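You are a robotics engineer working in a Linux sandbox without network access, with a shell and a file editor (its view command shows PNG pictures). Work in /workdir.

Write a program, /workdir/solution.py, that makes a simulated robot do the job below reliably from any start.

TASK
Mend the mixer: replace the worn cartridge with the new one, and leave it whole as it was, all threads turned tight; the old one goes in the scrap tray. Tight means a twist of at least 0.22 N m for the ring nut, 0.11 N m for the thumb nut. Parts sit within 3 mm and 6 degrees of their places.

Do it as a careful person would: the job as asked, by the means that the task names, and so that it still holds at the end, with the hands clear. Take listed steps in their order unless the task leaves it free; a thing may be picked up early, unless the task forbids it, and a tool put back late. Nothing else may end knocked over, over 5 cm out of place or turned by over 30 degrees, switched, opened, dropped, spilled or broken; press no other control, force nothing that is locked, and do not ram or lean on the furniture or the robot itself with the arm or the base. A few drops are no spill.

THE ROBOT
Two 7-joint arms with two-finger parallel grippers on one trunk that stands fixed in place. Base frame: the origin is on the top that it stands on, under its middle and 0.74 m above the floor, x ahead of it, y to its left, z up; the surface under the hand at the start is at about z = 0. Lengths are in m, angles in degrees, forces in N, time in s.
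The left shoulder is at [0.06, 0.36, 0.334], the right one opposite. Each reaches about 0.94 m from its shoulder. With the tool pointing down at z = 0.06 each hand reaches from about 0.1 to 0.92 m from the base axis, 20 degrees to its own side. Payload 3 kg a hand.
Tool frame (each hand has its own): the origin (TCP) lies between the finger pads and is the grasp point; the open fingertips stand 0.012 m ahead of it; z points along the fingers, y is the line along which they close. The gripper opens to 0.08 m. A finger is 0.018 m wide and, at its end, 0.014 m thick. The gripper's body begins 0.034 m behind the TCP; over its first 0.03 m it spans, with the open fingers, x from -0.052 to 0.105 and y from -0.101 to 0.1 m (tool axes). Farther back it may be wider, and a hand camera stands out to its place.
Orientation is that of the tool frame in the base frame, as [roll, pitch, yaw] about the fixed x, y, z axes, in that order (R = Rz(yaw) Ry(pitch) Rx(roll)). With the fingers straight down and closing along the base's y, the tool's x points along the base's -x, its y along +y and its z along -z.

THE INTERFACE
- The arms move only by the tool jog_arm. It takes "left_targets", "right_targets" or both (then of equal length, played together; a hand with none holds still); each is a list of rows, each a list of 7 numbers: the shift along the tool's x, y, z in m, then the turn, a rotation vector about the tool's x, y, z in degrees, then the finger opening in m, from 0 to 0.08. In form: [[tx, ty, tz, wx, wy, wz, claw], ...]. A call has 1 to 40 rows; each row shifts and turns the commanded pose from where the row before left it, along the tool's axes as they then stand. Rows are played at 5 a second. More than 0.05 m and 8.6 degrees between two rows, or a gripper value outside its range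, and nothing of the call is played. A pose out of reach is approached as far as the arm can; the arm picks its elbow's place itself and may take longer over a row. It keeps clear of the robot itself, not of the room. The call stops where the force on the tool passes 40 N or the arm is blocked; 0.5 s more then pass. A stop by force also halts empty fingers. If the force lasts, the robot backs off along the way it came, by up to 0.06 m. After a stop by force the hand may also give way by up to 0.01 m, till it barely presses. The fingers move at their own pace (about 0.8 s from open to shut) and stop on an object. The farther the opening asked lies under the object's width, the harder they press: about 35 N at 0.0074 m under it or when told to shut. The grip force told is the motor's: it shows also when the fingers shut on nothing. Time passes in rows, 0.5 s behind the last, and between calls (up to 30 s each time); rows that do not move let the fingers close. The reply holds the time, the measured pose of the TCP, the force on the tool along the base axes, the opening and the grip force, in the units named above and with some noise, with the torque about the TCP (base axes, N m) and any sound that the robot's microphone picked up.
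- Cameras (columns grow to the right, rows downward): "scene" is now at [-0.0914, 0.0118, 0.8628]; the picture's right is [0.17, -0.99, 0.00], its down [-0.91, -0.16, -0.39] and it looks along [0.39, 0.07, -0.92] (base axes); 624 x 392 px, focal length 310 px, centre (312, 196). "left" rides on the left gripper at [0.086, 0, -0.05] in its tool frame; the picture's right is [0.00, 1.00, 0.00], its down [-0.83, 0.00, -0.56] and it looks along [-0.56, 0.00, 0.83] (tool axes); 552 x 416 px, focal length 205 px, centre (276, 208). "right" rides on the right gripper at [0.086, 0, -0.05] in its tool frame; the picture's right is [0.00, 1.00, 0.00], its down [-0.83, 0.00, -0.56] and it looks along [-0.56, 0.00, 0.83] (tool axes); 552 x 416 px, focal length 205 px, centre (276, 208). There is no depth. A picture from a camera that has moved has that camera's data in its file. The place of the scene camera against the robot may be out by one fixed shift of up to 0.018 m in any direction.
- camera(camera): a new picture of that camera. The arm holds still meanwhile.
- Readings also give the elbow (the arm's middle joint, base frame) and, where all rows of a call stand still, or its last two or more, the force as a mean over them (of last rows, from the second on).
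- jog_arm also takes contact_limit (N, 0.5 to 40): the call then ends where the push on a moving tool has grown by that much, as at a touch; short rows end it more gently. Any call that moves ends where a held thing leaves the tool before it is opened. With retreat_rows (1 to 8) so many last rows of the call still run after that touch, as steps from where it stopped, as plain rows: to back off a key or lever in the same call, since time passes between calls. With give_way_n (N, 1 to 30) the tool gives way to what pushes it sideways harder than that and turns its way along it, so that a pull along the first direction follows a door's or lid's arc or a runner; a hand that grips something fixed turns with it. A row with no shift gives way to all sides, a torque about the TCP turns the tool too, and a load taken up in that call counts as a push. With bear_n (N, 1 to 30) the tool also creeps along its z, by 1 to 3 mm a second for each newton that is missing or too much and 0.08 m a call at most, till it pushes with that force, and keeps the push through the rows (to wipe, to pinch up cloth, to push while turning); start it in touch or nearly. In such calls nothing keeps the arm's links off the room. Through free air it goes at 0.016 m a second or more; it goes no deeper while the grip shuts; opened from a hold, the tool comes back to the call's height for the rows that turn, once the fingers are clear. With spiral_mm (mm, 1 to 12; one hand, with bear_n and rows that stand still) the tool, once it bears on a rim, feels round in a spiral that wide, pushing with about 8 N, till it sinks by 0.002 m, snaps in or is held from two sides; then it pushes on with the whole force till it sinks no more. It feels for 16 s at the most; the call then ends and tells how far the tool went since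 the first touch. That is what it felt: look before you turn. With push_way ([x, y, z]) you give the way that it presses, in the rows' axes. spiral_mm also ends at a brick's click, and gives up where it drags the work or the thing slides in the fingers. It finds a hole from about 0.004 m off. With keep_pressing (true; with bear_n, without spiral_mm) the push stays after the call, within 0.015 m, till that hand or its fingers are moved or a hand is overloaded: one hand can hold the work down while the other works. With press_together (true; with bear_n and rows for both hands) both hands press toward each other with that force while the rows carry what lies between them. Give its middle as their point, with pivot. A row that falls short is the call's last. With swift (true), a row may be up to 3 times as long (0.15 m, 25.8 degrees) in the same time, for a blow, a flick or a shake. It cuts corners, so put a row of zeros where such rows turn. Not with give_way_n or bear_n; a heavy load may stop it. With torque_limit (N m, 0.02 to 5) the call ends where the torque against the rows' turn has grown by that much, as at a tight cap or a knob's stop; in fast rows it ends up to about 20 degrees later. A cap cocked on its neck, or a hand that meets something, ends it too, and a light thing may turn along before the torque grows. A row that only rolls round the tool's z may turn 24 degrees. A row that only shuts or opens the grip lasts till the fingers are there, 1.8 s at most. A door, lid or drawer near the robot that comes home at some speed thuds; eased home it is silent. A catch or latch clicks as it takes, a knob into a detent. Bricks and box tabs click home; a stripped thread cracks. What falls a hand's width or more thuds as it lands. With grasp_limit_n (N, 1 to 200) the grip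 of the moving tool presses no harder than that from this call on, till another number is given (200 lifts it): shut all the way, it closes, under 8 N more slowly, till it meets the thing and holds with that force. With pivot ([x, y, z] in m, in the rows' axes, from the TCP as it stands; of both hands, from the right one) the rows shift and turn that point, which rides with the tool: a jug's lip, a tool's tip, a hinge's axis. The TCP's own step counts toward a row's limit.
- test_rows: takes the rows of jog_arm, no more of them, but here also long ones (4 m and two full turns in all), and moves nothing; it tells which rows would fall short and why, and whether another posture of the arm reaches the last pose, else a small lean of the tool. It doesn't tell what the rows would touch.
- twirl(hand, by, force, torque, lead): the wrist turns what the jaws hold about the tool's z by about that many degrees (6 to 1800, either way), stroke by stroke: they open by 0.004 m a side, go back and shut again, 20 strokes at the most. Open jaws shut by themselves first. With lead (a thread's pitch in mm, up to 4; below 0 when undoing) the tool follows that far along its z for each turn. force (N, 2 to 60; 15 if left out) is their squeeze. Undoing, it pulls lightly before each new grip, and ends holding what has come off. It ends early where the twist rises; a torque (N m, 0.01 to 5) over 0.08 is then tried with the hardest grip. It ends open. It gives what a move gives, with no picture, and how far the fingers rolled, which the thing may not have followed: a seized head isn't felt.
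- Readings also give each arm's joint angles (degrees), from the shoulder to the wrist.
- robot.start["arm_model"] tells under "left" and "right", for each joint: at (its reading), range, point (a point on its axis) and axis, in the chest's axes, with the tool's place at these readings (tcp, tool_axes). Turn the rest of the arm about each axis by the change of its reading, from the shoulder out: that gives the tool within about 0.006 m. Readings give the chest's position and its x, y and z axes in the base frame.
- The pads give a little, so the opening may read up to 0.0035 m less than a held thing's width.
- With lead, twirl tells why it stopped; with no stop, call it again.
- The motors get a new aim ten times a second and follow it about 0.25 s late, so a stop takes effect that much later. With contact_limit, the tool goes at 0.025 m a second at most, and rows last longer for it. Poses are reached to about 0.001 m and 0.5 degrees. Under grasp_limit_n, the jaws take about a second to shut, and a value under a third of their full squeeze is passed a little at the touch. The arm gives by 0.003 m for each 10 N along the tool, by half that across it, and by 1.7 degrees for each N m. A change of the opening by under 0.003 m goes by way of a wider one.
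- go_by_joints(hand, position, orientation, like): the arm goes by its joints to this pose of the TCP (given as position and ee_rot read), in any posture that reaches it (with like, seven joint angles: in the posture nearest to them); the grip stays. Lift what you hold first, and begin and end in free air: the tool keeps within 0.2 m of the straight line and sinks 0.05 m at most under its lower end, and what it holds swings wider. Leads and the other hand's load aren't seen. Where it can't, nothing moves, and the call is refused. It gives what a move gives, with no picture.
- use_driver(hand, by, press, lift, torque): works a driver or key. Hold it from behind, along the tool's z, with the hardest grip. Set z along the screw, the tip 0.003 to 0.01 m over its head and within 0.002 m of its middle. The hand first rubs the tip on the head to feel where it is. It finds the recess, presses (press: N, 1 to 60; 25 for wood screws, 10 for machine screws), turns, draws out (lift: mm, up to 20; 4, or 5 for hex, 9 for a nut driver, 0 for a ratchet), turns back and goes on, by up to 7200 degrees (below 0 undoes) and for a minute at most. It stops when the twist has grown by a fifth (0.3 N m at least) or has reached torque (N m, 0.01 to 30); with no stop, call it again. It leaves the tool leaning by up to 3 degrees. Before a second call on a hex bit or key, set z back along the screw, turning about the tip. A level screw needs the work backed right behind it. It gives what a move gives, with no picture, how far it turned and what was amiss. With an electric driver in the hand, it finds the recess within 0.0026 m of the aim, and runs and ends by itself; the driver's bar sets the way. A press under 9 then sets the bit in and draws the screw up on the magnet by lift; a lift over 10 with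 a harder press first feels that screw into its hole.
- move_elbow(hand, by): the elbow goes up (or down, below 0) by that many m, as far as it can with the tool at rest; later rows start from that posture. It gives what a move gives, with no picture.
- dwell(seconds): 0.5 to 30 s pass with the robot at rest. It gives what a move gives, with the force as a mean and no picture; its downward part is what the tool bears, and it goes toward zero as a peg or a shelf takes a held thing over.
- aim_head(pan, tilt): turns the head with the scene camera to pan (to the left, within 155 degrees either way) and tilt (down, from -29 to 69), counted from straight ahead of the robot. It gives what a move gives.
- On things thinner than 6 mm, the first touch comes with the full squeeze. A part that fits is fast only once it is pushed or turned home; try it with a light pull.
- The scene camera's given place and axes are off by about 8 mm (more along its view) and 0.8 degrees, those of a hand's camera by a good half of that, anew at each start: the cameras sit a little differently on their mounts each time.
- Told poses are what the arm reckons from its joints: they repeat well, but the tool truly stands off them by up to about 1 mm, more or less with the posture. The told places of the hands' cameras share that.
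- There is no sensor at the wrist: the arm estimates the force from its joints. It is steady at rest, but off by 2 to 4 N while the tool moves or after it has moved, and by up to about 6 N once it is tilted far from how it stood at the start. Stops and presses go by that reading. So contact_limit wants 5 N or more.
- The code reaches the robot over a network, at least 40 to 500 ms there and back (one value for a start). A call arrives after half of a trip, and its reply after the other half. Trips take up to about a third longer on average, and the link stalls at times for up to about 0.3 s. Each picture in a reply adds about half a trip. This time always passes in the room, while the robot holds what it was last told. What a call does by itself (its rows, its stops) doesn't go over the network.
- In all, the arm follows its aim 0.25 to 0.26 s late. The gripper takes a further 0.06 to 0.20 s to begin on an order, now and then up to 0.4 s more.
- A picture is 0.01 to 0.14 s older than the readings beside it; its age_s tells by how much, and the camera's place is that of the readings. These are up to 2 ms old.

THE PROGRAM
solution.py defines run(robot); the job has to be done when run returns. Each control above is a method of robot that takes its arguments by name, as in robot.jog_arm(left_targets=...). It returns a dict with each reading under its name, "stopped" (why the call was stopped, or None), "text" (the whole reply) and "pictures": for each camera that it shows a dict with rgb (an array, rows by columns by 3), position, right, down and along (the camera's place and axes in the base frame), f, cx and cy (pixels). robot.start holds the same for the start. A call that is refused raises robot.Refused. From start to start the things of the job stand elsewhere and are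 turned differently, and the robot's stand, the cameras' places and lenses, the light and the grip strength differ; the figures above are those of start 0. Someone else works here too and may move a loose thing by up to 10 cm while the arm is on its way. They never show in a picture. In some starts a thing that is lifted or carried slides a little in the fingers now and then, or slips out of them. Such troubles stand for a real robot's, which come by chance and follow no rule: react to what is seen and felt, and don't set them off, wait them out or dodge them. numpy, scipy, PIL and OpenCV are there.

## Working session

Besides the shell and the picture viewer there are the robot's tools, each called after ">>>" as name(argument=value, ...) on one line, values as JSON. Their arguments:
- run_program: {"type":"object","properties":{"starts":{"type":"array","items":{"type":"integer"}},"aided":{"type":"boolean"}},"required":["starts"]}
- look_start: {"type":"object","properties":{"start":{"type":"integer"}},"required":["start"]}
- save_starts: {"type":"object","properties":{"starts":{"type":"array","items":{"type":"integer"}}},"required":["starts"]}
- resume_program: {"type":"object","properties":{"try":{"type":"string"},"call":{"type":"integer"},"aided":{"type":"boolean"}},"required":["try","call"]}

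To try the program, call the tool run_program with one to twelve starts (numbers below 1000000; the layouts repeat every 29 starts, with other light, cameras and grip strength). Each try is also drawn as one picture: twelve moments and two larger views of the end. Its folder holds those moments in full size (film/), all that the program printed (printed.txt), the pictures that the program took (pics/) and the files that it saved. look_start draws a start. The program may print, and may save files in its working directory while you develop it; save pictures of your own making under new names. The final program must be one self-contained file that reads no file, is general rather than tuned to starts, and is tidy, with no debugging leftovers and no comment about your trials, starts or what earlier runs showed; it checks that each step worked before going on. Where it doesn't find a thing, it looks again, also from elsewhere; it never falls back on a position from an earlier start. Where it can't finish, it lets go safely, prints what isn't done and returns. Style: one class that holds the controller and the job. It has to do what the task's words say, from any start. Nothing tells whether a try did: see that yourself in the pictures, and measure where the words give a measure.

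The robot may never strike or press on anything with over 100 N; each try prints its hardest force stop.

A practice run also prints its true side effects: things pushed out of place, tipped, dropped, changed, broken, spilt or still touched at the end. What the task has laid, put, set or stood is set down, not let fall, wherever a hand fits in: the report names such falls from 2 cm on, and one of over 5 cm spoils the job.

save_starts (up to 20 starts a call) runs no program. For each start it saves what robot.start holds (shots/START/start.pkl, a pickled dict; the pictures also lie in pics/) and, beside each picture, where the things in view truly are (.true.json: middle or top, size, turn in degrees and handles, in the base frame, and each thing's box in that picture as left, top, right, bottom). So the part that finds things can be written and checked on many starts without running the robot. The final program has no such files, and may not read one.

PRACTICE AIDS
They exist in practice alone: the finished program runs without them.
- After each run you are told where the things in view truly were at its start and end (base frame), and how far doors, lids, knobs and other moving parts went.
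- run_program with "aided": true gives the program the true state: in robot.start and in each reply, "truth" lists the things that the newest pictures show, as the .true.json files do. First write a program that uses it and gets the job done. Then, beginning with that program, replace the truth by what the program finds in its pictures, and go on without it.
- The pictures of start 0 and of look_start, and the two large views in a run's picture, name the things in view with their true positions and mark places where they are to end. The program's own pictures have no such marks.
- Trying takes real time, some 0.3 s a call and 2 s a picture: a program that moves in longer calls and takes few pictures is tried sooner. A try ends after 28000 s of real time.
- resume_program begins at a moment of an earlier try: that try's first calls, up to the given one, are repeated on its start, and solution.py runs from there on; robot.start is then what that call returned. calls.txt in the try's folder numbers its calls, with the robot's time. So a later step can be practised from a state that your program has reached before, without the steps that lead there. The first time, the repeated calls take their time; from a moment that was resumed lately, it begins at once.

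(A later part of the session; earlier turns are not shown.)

```bash
cd /workdir; cut -c1-210 runs/029_start0/log.txt | head -190
```

```text
> go_by_joints {'position': [0.36, 0.56, 0.52], 'orientation': [180, 0, 180]} t=1.4 [ 0.4816 -0.0539  0.3593  0.1    -0.    ] F=[0.7, -0.6, 1.1] gap=0.0801    
survey t=1.4
  picture 1 at [ 0.3   -0.1    0.359 -0.     0.   ]
  picture 2 at [ 0.301  0.1    0.361 -0.     0.   ]
  picture 3 at [  0.22   0.05   0.36 180.    -0.1 ]
  = find leaflet [3: view view] [0.5612 0.1284 0.    ] 0.2800 -> (0.36 lean 0 [ 0.5538  0.0128 -0.0023])  cpu 3.9
  picture 4 at [  0.321   0.128   0.27  179.6    -0.1  ]
  picture 5 at [  0.321   0.129   0.216 179.6    -0.1  ]
  picture 6 at [ 0.322  0.129  0.22  89.4   -0.1  ]
  picture 7 at [ 0.322  0.128  0.216 -0.4    0.1  ]
  picture 8 at [ 0.322  0.129  0.27  -0.301  0.3  ]
  = calibrate [8: view view] -> None  cpu 1.4
  = find scrap tray [4: view view] [0.35 0.   0.  ] 0.4400 -> (0.78 lean 0 [ 0.2641 -0.1329  0.    ])  cpu 4.3
  = find new cartridge [4: view view] [0.35 0.   0.  ] 0.4400 -> (0.18 lean 0 [0.2567 0.005  0.    ])  cpu 3.4
  = survey -> None  cpu 15.5
remove thumb nut t=44.1
  take_off thumb nut t=44.1
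    > jog_arm {'contact_limit': 8} t=62.6 [ 0.3219  0.1304  0.1798 -0.1     0.    ] F=[0.0, -0.7, 1.4] gap=0.0441    
    = feel_down 0.1795 8 -> 0.0003  cpu 0.0
    > twirl {'by': -840, 'force': 30, 'lead': -1.0} t=136.4 [  0.3218   0.1304   0.1818 119.1986  -0.8   ] F=[-0.5, -0.3, 0.0] gap=0.0381 -840.0   
    > twirl {'by': -840, 'force': 30, 'lead': -1.0} t=160.6 [  0.3224   0.1292   0.1858 289.5      0.7   ] F=[0.8, 0.1, -0.4] gap=0.0243 -350.0   it has come off its thread and is still held
    = take_off -> None  cpu 0.1
  set_down t=164.1
    = spots 0 -> [376: [ 0.37   -0.02    0.0155 30.      0.    ] [ 0.4    -0.02    0.0155  0.      0.    ]]  cpu 0.7
    picture 9 at [ 0.37  -0.02   0.061 30.1    0.1  ]
    = refresh view -> False  cpu 0.0
    > jog_arm {'contact_limit': 5} t=181.5 [ 0.37   -0.0205  0.0124 30.1     0.1   ] F=[0.6, -0.5, 1.7] gap=0.0243  TRUE rel [ 0.  -0.5 -3.4] tilt 0 yaw 120.0  stopped in row 9 (right hand): TOUCH
    = feel_down 0.0155 5 0.0100 -> -0.0031  cpu 0.0
    picture 10 at [ 0.37 -0.02  0.06 29.6   0.1 ]
        refine (0.81 lean 0 [ 0.3694 -0.0208  0.    ]) moved [-0.7 -0.4  0. ] turn 0.0
    = recheck thumb nut view -> True ERR [-0.6  0.2 -0.9] tilt 0/0 cpu 0.0
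    = set_down -> None  cpu 1.0
  = remove -> None  cpu 1.1
remove handle t=184.8
  take_off handle t=184.8
    > jog_arm {'contact_limit': 8} t=197.4 [ 0.3218  0.1285  0.1577 -0.0007  0.2   ] F=[0.6, 0.7, 1.7] gap=0.0621    
    = feel_down 0.1575 8 -> 0.0002  cpu 0.0
    > jog_arm {} t=199.1 [0.3217 0.1296 0.1574 0.0997 0.2   ] F=[1.0, -0.2, 1.7] gap=0.0426   pop 
    = take_off -> None  cpu 0.0
  set_down t=202.2
    = spots 0 -> [369: [  0.22     0.28     0.0153 180.       0.    ] [  0.25     0.31     0.0153 150.       0.    ]]  cpu 0.7
    picture 11 at [  0.22   0.28   0.06 180.1   -0.1 ]
    = refresh view -> False  cpu 0.0
    > jog_arm {'contact_limit': 5} t=215.8 [  0.2199   0.2804   0.0152 180.1002  -0.1   ] F=[0.1, -1.0, 0.2] gap=0.0426  TRUE rel [34.1 -0.4 -2.2] tilt 1 yaw 90.0  stopped in row 7 (right hand): TOUCH
    = feel_down 0.0153 5 0.0100 -> -0.0001  cpu 0.0
    picture 12 at [  0.22    0.28    0.061 180.2     0.2  ]
        refine (0.48 lean 0 [0.2203 0.2796 0.    ]) moved [ 0.6 -0.8  0. ] turn 0.0
    = recheck handle view -> True ERR [ 0.3 -0.5 -0. ] tilt 0/0 cpu 0.0
    = set_down -> None  cpu 1.0
  = remove -> None  cpu 1.1
remove dome cover t=220.2
  take_off dome cover t=220.2
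    > jog_arm {'contact_limit': 8} t=236.0 [0.322  0.1293 0.1403 0.1    0.2   ] F=[-0.2, -0.7, 1.3] gap=0.0666    
    = feel_down 0.1405 8 -> -0.0002  cpu 0.0
    > jog_arm {} t=237.7 [0.3219 0.1291 0.1404 0.1    0.2   ] F=[0.1, 0.4, 2.1] gap=0.0465   pop 
    = take_off -> None  cpu 0.1
  set_down t=241.6
    = spots 0 -> [395: [ 0.4    -0.08    0.0367  0.      0.    ] [ 0.4    -0.08    0.0367 30.      0.    ]]  cpu 0.7
    picture 13 at [ 0.4   -0.08   0.082 -0.199  0.1  ]
        refine (0.79 lean 0 [ 0.3692 -0.0203  0.    ]) moved [-0.2  0.5  0. ] turn 0.0
    = refresh view -> False  cpu 0.0
    > jog_arm {'contact_limit': 5} t=250.6 [ 0.4005 -0.0799  0.0359 -0.2     0.    ] F=[0.0, 0.4, 1.2] gap=0.0465  TRUE rel [  0.5  -0.1 -17.9] tilt 0 yaw -90.0  stopped in row 8 (right hand): TOUCH
    = feel_down 0.0367 5 0.0100 -> -0.0008  cpu 0.0
    picture 14 at [ 0.4   -0.08   0.081 -0.201 -0.2  ]
        refine (0.52 lean 0 [ 0.4002 -0.0805  0.    ]) moved [-0.5 -0.4  0. ] turn -0.0
    = recheck dome cover view -> True ERR [-0.8 -0.5 -0.4] tilt 0/0 cpu 0.0
    = set_down -> None  cpu 1.0
  = remove -> None  cpu 1.1
remove ring nut t=253.9
  take_off ring nut t=253.9
    > jog_arm {'contact_limit': 8} t=267.0 [0.3218 0.1297 0.1395 0.1    0.    ] F=[0.1, -0.3, 2.4] gap=0.0597    
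    = feel_down 0.1402 8 -> -0.0007  cpu 0.0
    > twirl {'by': -840, 'force': 30, 'lead': -1.5} t=333.6 [  0.3217   0.1304   0.1436 120.0052  -0.5   ] F=[-0.1, -0.2, 1.1] gap=0.0606 -840.0   
    > twirl {'by': -840, 'force': 30, 'lead': -1.5} t=357.9 [  0.3222   0.13     0.1462 290.0021   0.6   ] F=[0.0, -0.1, -0.8] gap=0.0399 -350.0   it has come off its thread and is still held
    = take_off -> None  cpu 0.1
  set_down t=363.0
    = spots 0 -> [346: [  0.37    0.25    0.029 210.      0.   ] [  0.37    0.25    0.029 120.      0.   ]]  cpu 0.7
    picture 15 at [  0.371   0.25    0.074 210.      0.   ]
        refine (0.37 lean 0 [ 0.2638 -0.1306  0.    ]) moved [-0.3  2.3 -0. ] turn 5.7
        refine (0.25 lean 0 [ 0.3685 -0.0224  0.    ]) moved [-0.7 -2.   0. ] turn 0.0
    = recheck thumb nut view 0.6000 -> False ERR [-0.8  0.7 -0.9] tilt 0/0 cpu 0.0
        refine (0.26 lean 0 [0.2195 0.2808 0.    ]) moved [-0.8  1.2  0. ] turn -0.6
    = refresh view -> False  cpu 0.1
    > jog_arm {'contact_limit': 5} t=373.8 [  0.3705   0.25     0.029  210.       0.    ] F=[0.8, -0.9, 2.2] gap=0.0399  TRUE rel [  0.5   0.  -17. ] tilt 0 yaw -61.0  stopped in row 7 (right hand): TOUCH
    = feel_down 0.0290 5 0.0100 -> -0.0000  cpu 0.0
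    picture 16 at [  0.369   0.25    0.074 210.      0.   ]
        refine (0.54 lean 0 [0.3702 0.2495 0.    ]) moved [-0.1 -0.5  0. ] turn 0.0
    = recheck ring nut view -> True ERR [-0.8 -0.5  0.1] tilt 0/0 cpu 0.0
    = set_down -> None  cpu 1.1
  = remove -> None  cpu 1.2
remove worn cartridge t=377.1
  locate scrap tray t=377.1
    picture 17 at [  0.312  -0.076   0.22  209.9     0.   ]
        refine (0.74 lean 0 [ 0.2667 -0.1318 -0.    ]) moved [ 2.9 -1.2 -0. ] turn -5.6
    = recheck scrap tray view -> True ERR [ 2.7  3.2 10.3] tilt None/0 cpu 0.0
        refine (0.74 lean 0 [ 0.2667 -0.1318 -0.    ]) moved [0. 0. 0.] turn 0.0
        refine (0.27 lean 0 [0.2565 0.0062 0.    ]) moved [-0.2  1.2  0. ] turn 0.0
        refine (0.73 lean 0 [ 0.3696 -0.0205  0.    ]) moved [ 0.4 -0.2  0. ] turn 0.0
        refine (0.42 lean 0 [ 0.4006 -0.0804  0.    ]) moved [0.5 0.1 0. ] turn -0.0
    = refresh view -> False  cpu 0.0
    = locate -> None ERR [ 2.7  3.2 10.3] tilt None/0 cpu 0.2
  take_off worn cartridge t=385.3
    > jog_arm {'contact_limit': 8} t=398.9 [ 0.3215  0.1292  0.1499  0.1    -0.1   ] F=[0.3, -0.6, 2.4] gap=0.0339    
    = feel_down 0.1500 8 -> -0.0001  cpu 0.0
    = take_off -> None  cpu 0.0
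  set_down t=403.3
    = spots 0 -> [386: [ 0.2667 -0.1318  0.0632 30.     15.    ] [ 0.2912 -0.1267  0.0632  0.     15.    ]]  cpu 0.2
    picture 18 at [ 0.267 -0.132  0.108 29.9   14.8  ]
        refine (0.49 lean 0 [ 0.2625 -0.1359 -0.    ]) moved [-4.2 -4.1  0. ] turn 0.3
        refine (0.49 lean 0 [ 0.2624 -0.136  -0.    ]) moved [-0.1 -0.1  0. ] turn 0.4
        refine (0.45 lean 0 [0.2576 0.0063 0.    ]) moved [1.1 0.1 0. ] turn 0.0
        refine (0.01 lean 0 [ 0.3731 -0.0182  0.    ]) moved [3.5 2.3 0. ] turn 0.0
    = recheck thumb nut view 0.6000 -> False ERR [-0.4  0.5 -0.9] tilt 0/0 cpu 0.0
        refine (0.22 lean 0 [ 0.403  -0.0797  0.    ]) moved [2.4 0.7 0. ] turn -0.0
    = recheck dome cover view 0.6000 -> False ERR [-0.4 -0.4 -0.4] tilt 0/0 cpu 0.0
    = refresh view -> False  cpu 0.1
    > jog_arm {'contact_limit': 5} t=412.9 [ 0.2666 -0.1318  0.0607 29.9    14.8   ] F=[0.8, 0.4, 1.6] gap=0.0072  TRUE rel [ -3.6  -2.2 -15.7] tilt 15 yaw -60.0  stopped in row 8 (right hand): TOUCH
    = feel_down 0.0632 5 0.0100 -> -0.0025  cpu 0.0
    locate worn cartridge t=416.4
      picture 19 at [ 0.311 -0.074  0.22  29.9   -0.1  ]
      = candidates worn cartridge view [ 0.2544 -0.1388  0.0505] 0.1600 -> [12: (0.40 lean 0 [ 0.2527 -0.1395  0.004 ]) (0.39 lean 0 [ 0.2526 -0.1394  0.004 ])]  cpu 0.6
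      examine worn cartridge lean 0 [ 0.2527 -0.1395  0.004 ] t=420.3
        picture 20 at [ 0.31  -0.074  0.11  29.9   -0.1  ]
        picture 21 at [  0.31   -0.074   0.11  149.7     0.   ]
        = candidates worn cartridge view [ 0.2527 -0.1395  0.0405] 0.0300 -> [12: (0.46 lean 0 [ 0.2528 -0.1398  0.004 ]) (0.06 lean 90 [ 0.2752 -0.1538  0.0163])]  cpu 0.2
        = candidates worn cartridge view [ 0.2527 -0.1395  0.0405] 0.0300 -> [12: (0.33 lean 0 [ 0.2528 -0.1403  0.004 ]) (0.21 lean 90 [ 0.2639 -0.1384  0.0163])]  cpu 0.2
        = examine -> True ERR [-1.1 -1.  -0.7] tilt 0/0 cpu 2.6
      = locate -> None ERR [-1.1 -1.  -0.7] tilt 0/0 cpu 3.4
    = set_down -> None  cpu 3.8
  = remove -> None  cpu 4.1
install new cartridge t=431.1
  locate new cartridge t=431.1
    picture 22 at [  0.258   0.006   0.22  150.      0.1  ]
        refine (0.24 lean 0 [0.2565 0.0054 0.    ]) moved [-1.1 -0.9  0. ] turn 0.0
    = recheck new cartridge view -> True ERR [-0.5  0.4 -0.7] tilt 0/0 cpu 0.0
        refine (0.44 lean 0 [ 0.2647 -0.133  -0.    ]) moved [2.3 3.  0. ] turn -0.5
        refine (0.24 lean 0 [0.2565 0.0054 0.    ]) moved [0. 0. 0.] turn 0.0
        refine (0.77 lean 0 [ 0.3692 -0.0212  0.    ]) moved [-0.4 -0.7  0. ] turn 0.0
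        refine (0.45 lean 0 [0.2212 0.281  0.    ]) moved [1.8 0.3 0. ] turn 0.7
        refine (0.47 lean 0 [0.3713 0.2499 0.    ]) moved [1.1 0.5 0. ] turn 0.0
        refine (0.41 lean 0 [ 0.2532 -0.14    0.004 ]) moved [0.4 0.  0. ] turn 0.0
    = refresh view -> False  cpu 0.1
    = locate -> None ERR [-0.5  0.4 -0.7] tilt 0/0 cpu 0.2
  pick new cartridge t=438.0
    = grips new cartridge -> [120: [2: [ 0.2565  0.0054  0.056  60.      0.    ] None] [2: [ 0.2565  0.0054  0.056  70.      0.    ] None]]  cpu 0.1
    picture 23 at [ 0.257  0.006  0.114 59.901  0.3  ]
        refine (0.41 lean 0 [0.2569 0.0045 0.    ]) moved [ 0.3 -0.8  0. ] turn 0.0
    = recheck new cartridge view 1 -> True ERR [-0.1 -0.5 -0.7] tilt 0/0 cpu 0.0
    > jog_arm {'contact_limit': 8} t=453.6 [ 0.257   0.0043  0.0559 59.9003 -0.1   ] F=[0.5, -0.1, 1.1] gap=0.0342    
    = feel_down 0.0560 8 -> -0.0001  cpu 0.0
    = pick -> None  cpu 0.3
  put_on new cartridge t=455.9
    picture 24 at [ 0.322  0.13   0.185 -0.4   -0.1  ]
        refine (0.14 lean 0 [0.3218 0.1295 0.1288]) moved [ 0.   0.  -0.1] turn -0.0
    > jog_arm {'contact_limit': 7} t=464.6 [ 0.3215  0.1299  0.15   -0.4    -0.1   ] F=[0.9, 0.1, 2.7] gap=0.0072  TRUE rel [  0.5   0.1 -16. ] tilt 0 yaw 2.0  stopped in row 13 (right hand): TOUCH
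    = put_on -> None  cpu 0.2
  seated new cartridge t=468.0
    picture 25 at [ 0.322  0.129  0.223 -0.299 -0.1  ]
        refine (0.22 lean 0 [0.3216 0.1294 0.0937]) moved [ 0.   0.  -0.3] turn -0.0
    = seated -> True  cpu 0.2
  = install -> None  cpu 0.9
install ring nut t=470.2
  locate ring nut t=470.2
    picture 26 at [ 0.372  0.25   0.22  -0.2    0.2  ]
        refine (0.44 lean 0 [0.3698 0.2493 0.    ]) moved [-1.5 -0.6  0. ] turn 0.0
    = recheck ring nut view -> True ERR [-1.2 -0.7  0.1] tilt 0/0 cpu 0.0
        refine (0.10 lean 0 [0.2206 0.2815 0.    ]) moved [-0.7  0.5  0. ] turn -1.2
    = recheck handle view 0.6000 -> False ERR [ 1.2  1.  -0. ] tilt 0/0 cpu 0.0
        refine (0.44 lean 0 [0.3698 0.2493 0.    ]) moved [0. 0. 0.] turn 0.0
    = refresh view -> False  cpu 1.0
    = locate -> None ERR [-1.2 -0.7  0.1] tilt 0/0 cpu 1.2
  pick ring nut t=474.4
    = grips ring nut -> [31: [2: [  0.3691   0.2506   0.0179 120.      15.    ] 15.0000] [2: [  0.3693   0.2507   0.0179 110.      15.    ] 15.0000]]  cpu 0.1
    picture 27 at [  0.369   0.25    0.063 119.874  14.8  ]
        refine (0.46 lean 0 [0.3702 0.2493 0.    ]) moved [0.4 0.  0. ] turn 0.0
    = recheck ring nut view 0.8000 -> True ERR [-0.8 -0.7  0.1] tilt 0/0 cpu 0.0
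    > jog_arm {'contact_limit': 8} t=490.0 [  0.3692   0.2515   0.0177 119.8208  15.3002] F=[-0.1, -1.3, 2.8] gap=0.0603    
    = feel_down 0.0179 8 -> -0.0002  cpu 0.0
    = pick -> 15.0000  cpu 0.3
  set_down 15.0000 t=492.8
    = spots 15.0000 -> [307: [ 0.22   0.01   0.019 90.    15.   ] [ 0.28   0.01   0.019 90.    15.   ]]  cpu 0.7
    picture 28 at [ 0.22   0.01   0.064 90.    14.7  ]
        refine (0.73 lean 0 [ 0.3702 -0.0218  0.    ]) moved [ 1.  -0.6  0. ] turn 0.0
    = refresh view -> False  cpu 0.0
    > jog_arm {'contact_limit': 5} t=505.9 [ 0.2203  0.0098  0.0176 90.     14.8   ] F=[-0.6, 0.3, 1.5] gap=0.0402  TRUE rel [ 0.7 -1.8 -5.6] tilt 0 yaw -91.0  stopped in row 7 (right hand): TOUCH
    = feel_down 0.0190 5 0.0100 -> -0.0014  cpu 0.0
    picture 29 at [ 0.22   0.01   0.064 89.926 15.3  ]
        refine (0.50 lean 0 [0.2203 0.0075 0.    ]) moved [ 0.  -0.1  0. ] turn -0.0
    = recheck ring nut view -> True ERR [-0.7 -0.5  0.1] tilt 0/0 cpu 0.0
    = set_down -> None  cpu 1.1
```

View /workdir/runs/029_start8/film.png

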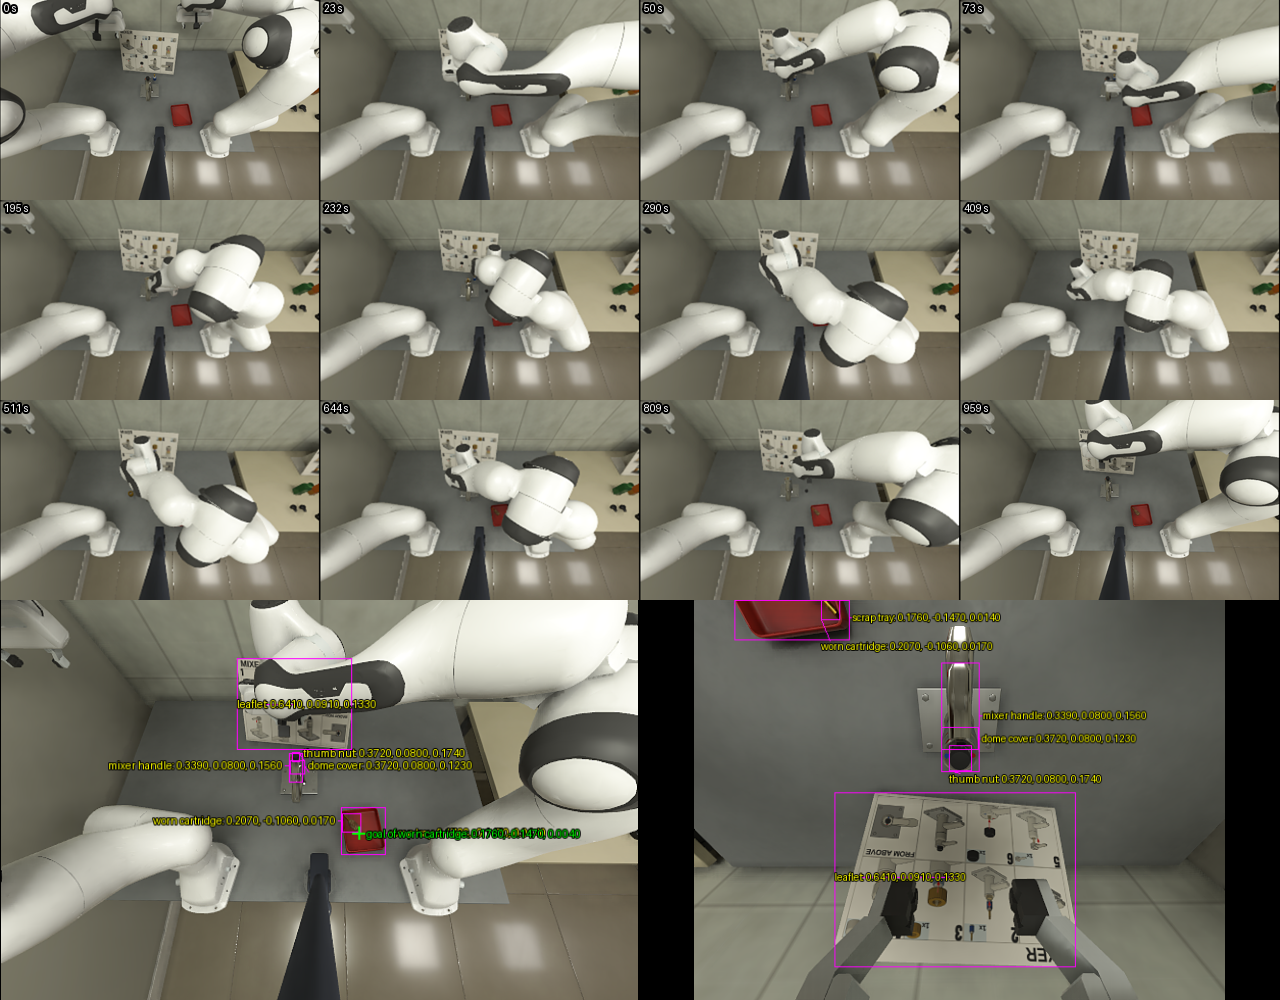

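```bash
cd /workdir; cut -c1-200 runs/029_start0/log.txt | tail -n +191 | grep -v "refine\|recheck\|refresh\|picture\|= locate\|= pick\|= install\|= put_on" ; echo ======; grep -A32 "^remove worn" runs/029_start8/log.txt | grep -v "refine\|recheck" | cut -c1-200; grep -c unreach runs/029_start*/log.txt; grep -A1 "put_on \|seated " runs/029_start8/log.txt | grep -c xx; grep -B1 -A2 "^  put_on\|^  seated" runs/029_start*/log.txt | grep refine | cut -c1-150
```

```text
  pick ring nut t=511.4
    = grips ring nut -> [63: [2: [ 0.2203  0.0075  0.028  50.      0.    ] None] [2: [ 0.2203  0.0075  0.028  60.      0.    ] None]]  cpu 0.1
    > jog_arm {'contact_limit': 8} t=523.9 [ 0.2199  0.0072  0.0275 50.3     0.    ] F=[0.4, 0.1, 2.2] gap=0.0603    
    = feel_down 0.0280 8 -> -0.0005  cpu 0.0
  put_on ring nut t=526.8
    > jog_arm {'contact_limit': 7} t=539.8 [ 0.3212  0.13    0.1394 -0.3     0.    ] F=[0.8, -0.5, 3.7] gap=0.0396  TRUE rel [  0.8   0.  -15.4] tilt 0 yaw -142.0  stopped in row 27 (right hand): TOUC
  tighten ring nut t=539.8
    > twirl {'by': 900, 'force': 25, 'torque': 0.35, 'lead': 0.2} t=607.7 [ 0.3216  0.1301  0.1387 -0.9997  0.2   ] F=[2.0, -0.3, 1.6] gap=0.0606 900.0   
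    > twirl {'by': 900, 'force': 25, 'torque': 0.35, 'lead': 0.2} t=687.3 [ 0.3217  0.1303  0.14   93.1     0.1   ] F=[1.0, -0.2, 1.3] gap=0.0606 809.0   
    > twirl {'by': 900, 'force': 25, 'torque': 0.35, 'lead': 0.2} t=749.9 [ 0.322   0.13    0.1408 94.7    -0.3   ] F=[1.1, -0.6, 1.1] gap=0.0585 409.0   
    > twirl {'by': 900, 'force': 25, 'torque': 0.35, 'lead': 0.2} t=762.6 [ 0.322   0.1304  0.1407 92.5    -0.4   ] F=[-0.1, -0.3, 1.4] gap=0.0585 2.0   the twist at the wrist rose to the torque asked
    > jog_arm {'torque_limit': 0.35} t=765.4 [ 0.322   0.1304  0.1407 92.6    -0.4   ] F=[0.8, 0.3, 0.3] gap=0.0384    stopped in row 2 (right hand): the torque grew by the amount asked
    = tighten -> None  cpu 0.1
  seated ring nut t=767.5
    = seated -> True  cpu 0.2
install dome cover t=773.2
  locate dome cover t=773.2
  pick dome cover t=776.9
    = grips dome cover -> [78: [2: [ 0.4    -0.0809  0.0355  0.      0.    ] None] [2: [  0.4     -0.0809   0.0355 -10.       0.    ] None]]  cpu 0.1
    > jog_arm {'contact_limit': 8} t=790.2 [ 0.4003 -0.0809  0.0343  0.3995 -0.1   ] F=[-0.7, -0.9, 2.1] gap=0.0675    
    = feel_down 0.0355 8 -> -0.0012  cpu 0.0
  put_on dome cover t=793.0
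    > jog_arm {'contact_limit': 7} t=804.7 [ 0.3217  0.1301  0.1397 -0.3     0.    ] F=[0.9, -0.5, 3.1] gap=0.0465  TRUE rel [  0.3  -0.1 -16.7] tilt 0 yaw -91.0 snap stopped in row 28 (right hand): T
  seated dome cover t=808.1
    = seated -> True  cpu 0.2
install handle t=812.2
  locate handle t=812.2
  pick handle t=821.9
    = grips handle -> [1: [2: [  0.22     0.28     0.0145 179.6991   0.    ] None]]  cpu 0.0
    > jog_arm {'contact_limit': 8} t=835.8 [  0.2201   0.2794   0.0155 179.5998  -0.1   ] F=[0.0, -0.5, 2.5] gap=0.0624    
    = feel_down 0.0145 8 -> 0.0010  cpu 0.0
  put_on handle t=838.8
    > jog_arm {'contact_limit': 7} t=854.8 [ 0.3222  0.1298  0.1587 -1.1     0.    ] F=[2.6, 2.0, -0.7] gap=0.0426  TRUE rel [-33.2   0.2  -2.7] tilt 0 yaw -90.0 snap stopped in row 16 (right hand): T
  seated handle t=858.4
    = seated -> True  cpu 0.2
install thumb nut t=862.5
  locate thumb nut t=862.5
  pick thumb nut t=868.0
    = grips thumb nut -> [73: [2: [ 0.3688 -0.0209  0.0145 10.      0.    ] None] [2: [ 0.3688 -0.0209  0.0145 20.      0.    ] None]]  cpu 0.1
    > jog_arm {'contact_limit': 8} t=882.7 [ 0.3693 -0.021   0.0135  9.7     0.    ] F=[0.0, -0.1, 2.1] gap=0.0447    
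    = feel_down 0.0145 8 -> -0.0010  cpu 0.0
  put_on thumb nut t=884.8
    > jog_arm {'contact_limit': 7} t=892.5 [ 0.3217  0.1299  0.1819 -0.0003 -0.1   ] F=[2.0, 1.0, 2.5] gap=0.0237  TRUE rel [ 0.3  0.1 -4.9] tilt 0 yaw 109.0  stopped in row 7 (right hand): TOUCH
  tighten thumb nut t=892.5
    > twirl {'by': 900, 'force': 20, 'torque': 0.18, 'lead': 1.0} t=952.4 [ 0.3217  0.1302  0.179  -0.4017 -0.2   ] F=[0.8, 0.4, 1.4] gap=0.0378 900.0   
    > twirl {'by': 900, 'force': 20, 'torque': 0.18, 'lead': 1.0} t=976.9 [ 0.3218  0.13    0.1788 61.9     0.4   ] F=[0.2, 0.0, 1.3] gap=0.0378 162.0   the twist at the wrist rose to the torque asked
    > jog_arm {'torque_limit': 0.18} t=979.2 [ 0.3218  0.1301  0.1788 61.6     0.4   ] F=[0.6, 0.2, 1.3] gap=0.0237    stopped in row 2 (right hand): the torque grew by the amount asked
    = tighten -> None  cpu 0.0
  seated thumb nut t=981.1
    = seated -> True  cpu 0.2
scrap t=984.5
  locate scrap tray t=984.5
  locate worn cartridge t=989.3
  = scrap -> None  cpu 0.4
PRINT The mixer is mended.
withdraw t=992.6
  = withdraw -> None  cpu 0.0
======
remove worn cartridge t=408.8
  locate scrap tray t=408.8
    picture 18 at [  0.241  -0.025   0.219 240.501  -0.3  ]
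    = refresh view -> False  cpu 0.0
    = locate -> None ERR [ 2.9  0.7 10.2] tilt None/0 cpu 0.2
  take_off worn cartridge t=417.5
    > jog_arm {'contact_limit': 8} t=433.4 [0.3718 0.0799 0.1504 0.3    0.    ] F=[-0.6, 1.2, 2.0] gap=0.0337    
    = feel_down 0.1500 8 -> 0.0004  cpu 0.0
    = take_off -> None  cpu 0.0
  set_down t=438.8
    = spots 0 -> [332: [ 0.2008 -0.1186  0.0607 30.     30.    ] [ 0.176  -0.1215  0.0607 60.     30.    ]]  cpu 0.2
    picture 19 at [ 0.201 -0.119  0.105 30.15  30.   ]
    = refresh view -> False  cpu 0.0
    > jog_arm {'contact_limit': 5} t=451.9 [ 0.2006 -0.1186  0.0588 30.1    30.0002] F=[0.5, -0.1, 1.3] gap=0.0071  TRUE rel [ -7.6  -4.4 -14.8] tilt 30 yaw -60.0  stopped in row 8 (right hand): TOUCH
    = feel_down 0.0607 5 0.0100 -> -0.0019  cpu 0.0
    locate worn cartridge t=456.5
      picture 20 at [ 0.233 -0.021  0.22  30.1    0.1  ]
      = candidates worn cartridge view [ 0.1764 -0.1325  0.0505] 0.1600 -> [12: (0.34 lean 90 [ 0.178  -0.1335  0.0163]) (0.34 lean 90 [ 0.178  -0.1335  0.0163])]  cpu 0.5
      examine worn cartridge lean 90 [ 0.178  -0.1335  0.0163] t=461.5
        picture 21 at [ 0.251 -0.031  0.109 30.3    0.2  ]
        picture 22 at [  0.251  -0.031   0.11  150.4     0.   ]
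        = candidates worn cartridge view [ 0.2055 -0.1094  0.0163] 0.0300 -> [12: (0.34 lean 90 [ 0.178  -0.134   0.0163]) (0.33 lean 90 [ 0.1778 -0.1339  0.0163])]  cpu 0.2
        = candidates worn cartridge view [ 0.2055 -0.1094  0.0163] 0.0300 -> [12: (0.30 lean 90 [ 0.1729 -0.1384  0.0163]) (0.30 lean 90 [ 0.1729 -0.1387  0.0163])]  cpu 0.2
        = examine -> True ERR [-0.3 -2.5 -2.9] tilt 90/93 cpu 2.5
      = locate -> None ERR [-0.3 -2.5 -2.9] tilt 90/93 cpu 3.2
    = set_down -> None  cpu 3.5
runs/029_start0/log.txt:0
runs/029_start8/log.txt:0
0
runs/029_start0/log.txt-        refine (0.14 lean 0 [0.3218 0.1295 0.1288]) moved [ 0.   0.  -0.1] turn -0.0
runs/029_start0/log.txt-        refine (0.22 lean 0 [0.3216 0.1294 0.0937]) moved [ 0.   0.  -0.3] turn -0.0
runs/029_start0/log.txt-        refine (0.52 lean 0 [0.3223 0.1296 0.1861]) moved [0.  0.  0.6] turn 0.0
runs/029_start0/log.txt-        refine (0.34 lean 0 [0.3216 0.1294 0.1056]) moved [ 0.   0.  -1.9] turn -0.0
runs/029_start0/log.txt-        refine (0.28 lean 1 [0.3222 0.1297 0.1843]) moved [ 0.   0.  -0.5] turn -0.0
runs/029_start0/log.txt-        refine (0.30 lean 0 [0.3216 0.1294 0.1065]) moved [0.  0.  1.5] turn -0.0
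runs/029_start0/log.txt-        refine (0.38 lean 0 [0.3209 0.1296 0.1853]) moved [-0.   0.3  0. ] turn 0.6
runs/029_start0/log.txt-        refine (0.37 lean 0 [0.3216 0.1291 0.1429]) moved [-0.  -0.3 -0.1] turn -0.6
runs/029_start0/log.txt-        refine (0.36 lean 0 [0.3218 0.1295 0.1846]) moved [0. 0. 0.] turn -0.0
runs/029_start0/log.txt-        refine (0.66 lean 0 [0.3216 0.1294 0.1646]) moved [ 0.   0.  -0.4] turn -0.0
runs/029_start8/log.txt-        refine (0.39 lean 0 [0.372  0.0806 0.1302]) moved [0.  0.  1.2] turn 0.0
runs/029_start8/log.txt-        refine (0.22 lean 0 [0.3722 0.0803 0.0931]) moved [ 0.   0.  -0.9] turn -0.0
runs/029_start8/log.txt-        refine (0.54 lean 0 [0.3722 0.0802 0.1859]) moved [0.  0.  1.2] turn -0.0
runs/029_start8/log.txt-        refine (0.34 lean 0 [0.3722 0.0803 0.105 ]) moved [ 0.   0.  -2.5] turn -0.0
runs/029_start8/log.txt-        refine (0.34 lean 0 [0.3722 0.08   0.1852]) moved [0.  0.  0.3] turn -0.0
runs/029_start8/log.txt-        refine (0.32 lean 0 [0.3722 0.0803 0.1049]) moved [ 0.   0.  -0.1] turn -0.0
runs/029_start8/log.txt-        refine (0.32 lean 0 [0.3716 0.08   0.1861]) moved [ 0.  -0.5  1.1] turn -1.0
runs/029_start8/log.txt-        refine (0.37 lean 0 [0.3722 0.08   0.1418]) moved [ 0.  -0.3 -1.2] turn -0.6
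runs/029_start8/log.txt-        refine (0.36 lean 0 [0.3728 0.0804 0.1866]) moved [0.  0.  1.6] turn 0.0
runs/029_start8/log.txt-        refine (0.62 lean 0 [0.3722 0.0803 0.1647]) moved [ 0.   0.  -0.3] turn -0.0
```

```bash
cd /workdir/dev; ls; cat job1.py
```

```text
b2.py
base.py
build.sh
cal.pkl
cal0.py
cal_new.pkl
cal_old.pkl
data.py
devtail.py
final.py
g1.py
geo.py
geo2.py
geo3.py
job1.py
job2.py
job3.py
ov.py
p1.py
p2.py
ref.pkl
see.py
t_cal.py
t_cal2.py
t_hand.py
t_hand2.py
t_mix.py
t_mix2.py
t_part.py
t_rest.py
t_seat.py
v1.py
vis.py


# For each part: the height of its foot when seated, its width, and how far above its foot it is held.
SEAT = {NUT: 0.165, HANDLE: 0.143, DOME: 0.105, RING: 0.1075, WORN: 0.094, NEW: 0.094}
WIDTH = {NUT: 0.0245, HANDLE: 0.0425, DOME: 0.047, RING: 0.04, WORN: 0.008, NEW: 0.008}
HOLD = {NUT: 0.0145, HANDLE: 0.0145, DOME: 0.0355, RING: 0.028, WORN: 0.056, NEW: 0.056}
# For each thread: its pitch in mm, the squeeze, and the twist that it is turned to. Each takes three turns.
THREADS = {NUT: (1.0, 20, 0.18), RING: (1.5, 25, 0.35)}
# The score from which a thing counts as found.
SURE = {NUT: 0.45, HANDLE: 0.36, DOME: 0.38, RING: 0.3, WORN: 0.28, NEW: 0.24, TRAY: 0.5, LEAFLET: 0.3}
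STEM_TOP, SOCKET_TOP = 0.173, 0.117
LOWEST = 0.1402  # with the TCP any lower, the palm meets the cartridge's stem
SHOULDER = np.array([0.06, -0.36, 0.0])
CAMERA = np.array([0.086, 0, -0.05])
TILTS = (0, -15, 15, -30, 30, 50)  # those with which the hand can still reach the table
MARGINS = np.array([0, 0.003, 0.007, 0.014, 0.025])
CELL, CORNER, CELLS = 0.0025, np.array([-0.2, -0.8]), (480, 640)
ROBOT = (((-0.07, 0.07), (-0.06, 0.06), 0.15), ((-0.09, 0.01), (-0.05, 0.05), 1),  # the head's foot and post
         ((-0.1, 0.16), (0.26, 0.46), 1), ((-0.1, 0.15), (-0.45, -0.27), 0.14))  # the arms' bases
OVERVIEW = np.array([[0.3, -0.1, 0.36, 0, 0], [0.3, 0.1, 0.36, 0, 0], [0.22, 0.05, 0.36, 180, 0],
                     [0.42, 0.15, 0.36, 180, 0], [0.4, -0.1, 0.36, 90, 0], [0.22, 0.15, 0.36, 0, 0]])
TRIES = 6
HEAD = np.vstack([moved(SHAPES[name], p=SEAT[name] * Z) for name in (HANDLE, NUT)])
MIXER = np.vstack([HEAD, SHAPES[PLATE], SHAPES[SPOUT]])


def box(xs, ys, zs, pitch=0.01):
    """Points on the faces of a box."""
    points = np.array(list(itertools.product(*(np.linspace(a, b, int(abs(b - a) / pitch) + 2) for a, b in (xs, ys, zs)))))
    return points[((points == points.min(0)) | (points == points.max(0))).any(1)]


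PALM = np.vstack([box((-0.032, 0.032), (-0.101, 0.101), (-0.034, -0.1)),
                  box((-0.053, 0.06), (-0.045, 0.045), (-0.045, -0.1)),
                  box((0.06, 0.105), (-0.045, 0.045), (-0.055, -0.1)),
                  box((-0.05, 0.05), (-0.05, 0.05), (-0.1, -0.26), 0.02)])
FINGER = np.vstack([box((-0.009, 0.009), (0, 0.014), (0.012, -0.01), 0.005),
                    box((-0.011, 0.011), (0.005, 0.032), (-0.01, -0.034))])
WRIST = box((-0.06, 0.06), (-0.06, 0.06), (-0.07, -0.06), 0.02)


# A pose of the hand is (x, y, z, yaw, tilt). At yaw 0 its camera is on the side of -x; tilt raises the camera.
def frame(pose):
    return spin(Z, pose[3]) @ np.diag([-1, 1, -1]) @ spin(Y, pose[4])


def raised(pose, by):
    return np.add(pose, [0, 0, by, 0, 0])


def fingers(opening):
    return [(FINGER + opening / 2 * Y) * [1, side, 1] for side in (-1, 1)]


def wrapped(degrees):
    return (degrees + 180) % 360 - 180


def heading(vector):
    return np.degrees(np.arctan2(vector[1], vector[0]))


def lean(R):
    return np.degrees(np.arccos(np.clip(R[2, 2], -1, 1)))


def apart(a, b):
    return np.hypot(a[0] - b[0], a[1] - b[1])


def windings(place, yaws):
    """Those yaws, give or take a full turn, that the wrist can take at this place."""
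    return [yaw + turn for yaw in yaws for turn in (-360, 0, 360) if -95 < yaw + turn - heading(place - SHOULDER) < 185]


def strain(pose):
    """How far the wrist is outside the ring round the shoulder in which the arm moves freely."""
    return max(abs(apart(pose[:3] - 0.21 * frame(pose)[:, 2], SHOULDER) - 0.54) - 0.18, 0)


def cells(points):
    return tuple(np.clip((points[:, :2] - CORNER) / CELL, 0, np.subtract(CELLS, 1)).astype(int).T)


def points(name, R, p):
    return SHAPES[name][:, :3] @ R.T + p


def middle(name, R, p):
    return points(name, R, p).mean(0)


def rests(name):
    """The ways in which a thing can lie on the table."""
    if name in (TRAY, LEAFLET):
        return [spin(Z, yaw) for yaw in (range(0, 180, 8) if name == TRAY else range(-60, 61, 4))]
    if name == HANDLE:
        return [spin(Z, yaw) @ spin(X, roll) for roll in (0, 180, 90, -90) for yaw in range(0, 360, 10)]
    lying = [spin(Z, yaw) @ spin(Y, 90) for yaw in range(0, 360, 15)]
    return [LEVEL] + lying + [spin(X, 180)] * (name not in (WORN, NEW))


class Mender:
    """Replaces the mixer's cartridge with the right arm. A step that fails raises RuntimeError and is tried again."""

    def __init__(self, robot):
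        self.robot, self.now = robot, robot.start
        self.claw = self.opening = 0.08  # the opening now asked for, and the one that frees the part at hand
        self.mount = np.zeros(7)  # correction to the told place of the hand's camera
        self.axis, self.yaw = None, 0.0  # where the mixer stands
        self.things = {}  # name: (R, p) of all that is not in the hand
        self.unsure = set()  # things whose pose is only a guess
        self.held, self.grip, self.gap = None, None, 0.0  # the part in the hand, its (R, p) in the tool's frame
        self.fixed = np.zeros(CELLS, np.float32)
        self.relief = None

    # The arm

    def call(self, control, **arguments):
        """Works a control and returns why it stopped, or ''."""
        try:
            self.now = getattr(self.robot, control)(**arguments)
        except self.robot.Refused as refusal:
            raise RuntimeError(f'{control} was refused: {refusal}')
        stop = self.now['stopped'] or ''
        if self.held and ('left the tool' in stop or self.now['right_finger_gap'] < self.gap / 2):
            name = self.forget()
            self.things[name] = LEVEL, self.tool()[1] * [1, 1, 0]
            self.unsure.add(name)
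            self.call('dwell', seconds=2)
            raise RuntimeError(f'the {name} slipped out of the fingers')
        return stop

    def tool(self):
        R = Rotation.from_euler('xyz', self.now['right_ee_rot'], degrees=True).as_matrix()
        return R, np.array(self.now['right_position'])

    def pose(self):
        R, p = self.tool()
        rough = heading(p - SHOULDER) - self.now['right_joint angles'][6]
        return np.r_[p, rough + wrapped(heading(R[:, 1]) - 90 - rough), np.degrees(np.arctan2(R[2, 0], -R[2, 2]))]

    def rows(self, way, step=0.03, swing=8):
        (R, p), rows = self.tool(), []
        for pose in way:
            shift, turn = pose[:3] - p, Rotation.from_matrix(R.T @ frame(pose)).as_rotvec(degrees=True)
            count = int(max(np.linalg.norm(shift) / step, np.linalg.norm(turn) / swing)) + 1
            rows += [np.r_[spin(turn, -i / count) @ R.T @ shift, turn] / count for i in range(count)]
            R, p = frame(pose), pose[:3]
        return rows

    def targets(self, rows):
        return [[*map(float, row), self.claw] for row in rows]

    def play(self, rows, **limits):
        for first in range(0, len(rows), 40):
            stop = self.call('jog_arm', right_targets=self.targets(rows[first:first + 40]), **limits)
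            if stop:
                return stop
        return ''

    def jaws(self, opening):
        self.claw = float(opening)
        self.play([np.zeros(6)])

    def rise(self, to, step=0.03, **limits):
        """Moves straight up or down to that height and returns why it stopped, or ''."""
        R, p = self.tool()
        count = int(abs(to - p[2]) / step) + 1
        return self.play([np.r_[R[2] * (to - p[2]) / count, 0, 0, 0]] * count, **limits)

    def follow(self, way):
        """Goes through free air along these poses and trims the hand onto the last."""
        still = [np.zeros(6)] * 2
        stop = self.play(self.rows(way) + still)
        for _ in range(2):
            error = np.sum(self.rows(way[-1:]), 0)
            if stop or np.abs(error[:3]).max() < 0.0005 and np.abs(error[3:]).max() < 0.4:
                break
            stop = self.play([0.8 * row for row in self.rows(way[-1:])] + still[1:])
        if stop or np.linalg.norm(self.tool()[1] - way[-1][:3]) > 0.004:
            raise RuntimeError(f'the hand did not arrive: {stop or "it fell short"}')

    def reaches(self, way):
        way = way[::-(len(way) // 38 + 1)][::-1]
        try:
            reply = self.robot.test_rows(right_targets=self.targets(self.rows(way, 4, 180)))
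        except self.robot.Refused:
            return False
        return 'every row is in reach' in reply['text']

    # The room

    def chart(self, things):
        """Maps the heights of the things, widened by each of the margins."""
        heights = np.zeros(CELLS, np.float32)
        for name, (R, p) in things.items():
            np.maximum.at(heights, cells(points(name, R, p)), points(name, R, p)[:, 2])
        heights = cv2.morphologyEx(heights, cv2.MORPH_CLOSE, np.ones((9, 9)))
        self.relief = []
        for margin in MARGINS:
            disc = cv2.getStructuringElement(cv2.MORPH_ELLIPSE, (2 * round(margin / CELL) + 1,) * 2)
            self.relief.append(np.maximum(cv2.dilate(heights + np.minimum(heights / 5, float(margin)), disc), self.fixed))
        self.relief = np.array(self.relief)

    def others(self, name):
        return {other: pose for other, pose in self.things.items() if other != name}

    def wall_off(self, xs, ys, height):
        (i, j), (k, m) = cells(np.c_[xs, ys])
        self.fixed[i:j + 1, k:m + 1] = np.maximum(self.fixed[i:j + 1, k:m + 1], height)

    def floor(self, places):
        """The height of the table, plate or tray under the places; NaN where nothing can lie."""
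        heights = self.relief[0][cells(places)]
        return np.where((self.fixed[cells(places)] > 0) | (places[:, 0] < 0), np.nan, heights * (heights < 0.015))

    def outline(self, opening):
        """Points on the hand and its load, in the tool's frame."""
        return np.vstack([PALM, *fingers(opening)] + ([points(self.held, *self.grip)[::3]] if self.held else []))

    def sunk(self, pose, outline):
        """How far the hand in this pose would have to rise to clear the chart, for each of the margins."""
        R, p = frame(pose), pose[:3]
        inward = unit(R[:, :2] @ R[:, :2].T @ unit((SHOULDER - p) * [1, 1, 0]))
        cloud = np.vstack([outline @ R.T, WRIST + 0.088 * inward - 0.21 * R[:, 2]]) + p
        return (self.relief[(slice(None), *cells(cloud))] - cloud[:, 2]).max(1)

    def clearance(self, pose, outline):
        return MARGINS[self.sunk(pose, outline) <= 0].max(initial=0)

    def route(self, stops, cruise):
        """Poses that lead through the stops, rising over what is in the way; None if that is too high."""
        line = [self.pose()]
        for stop in stops:
            change = stop - line[-1]
            count = int(max(np.hypot(*change[:2]) / 0.028, np.hypot(*change[3:]) / 7.8)) + 1
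            line += list(np.linspace(line[-1], stop, count + 1)[1:])
        outline = self.outline(max(self.claw, self.now['right_finger_gap']))
        need = np.array([max(pose[2] + self.sunk(pose, outline)[-1] + 0.014, cruise) for pose in line])
        need = np.maximum(need[:-1], need[1:])
        climb, descent = np.maximum.accumulate(np.r_[line[0][2], need]), np.maximum.accumulate(np.r_[line[-1][2], need[::-1]])
        way = [line[0]]
        for a, b, level in zip(line, line[1:], np.minimum(climb[1:], descent[:0:-1])):
            way += [raised(a, level - a[2])] * int(abs(level - way[-1][2]) > 1e-4) + [raised(b, level - b[2])]
        return way[1:] + [line[-1]] if need.max() < 0.45 else None

    def travel(self, goals, short=0.0):
        """Goes to that much above the first of the goals that is in reach, and returns its number."""
        self.chart(self.things)
        for number, goal in enumerate(goals[:40]):
            above = raised(goal, short)
            detour = [np.r_[self.axis[:2], 0, yaw, 0] for yaw in (self.pose()[3], goal[3])]
            for stops, cruise in (([above], 0.12), ([above], 0.05), (detour + [above], 0.05)):
                way = self.route(stops, cruise)
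                if way and self.reaches(way + [goal]):
                    self.follow(way)
                    return number
        raise RuntimeError('the hand finds no way there')
```

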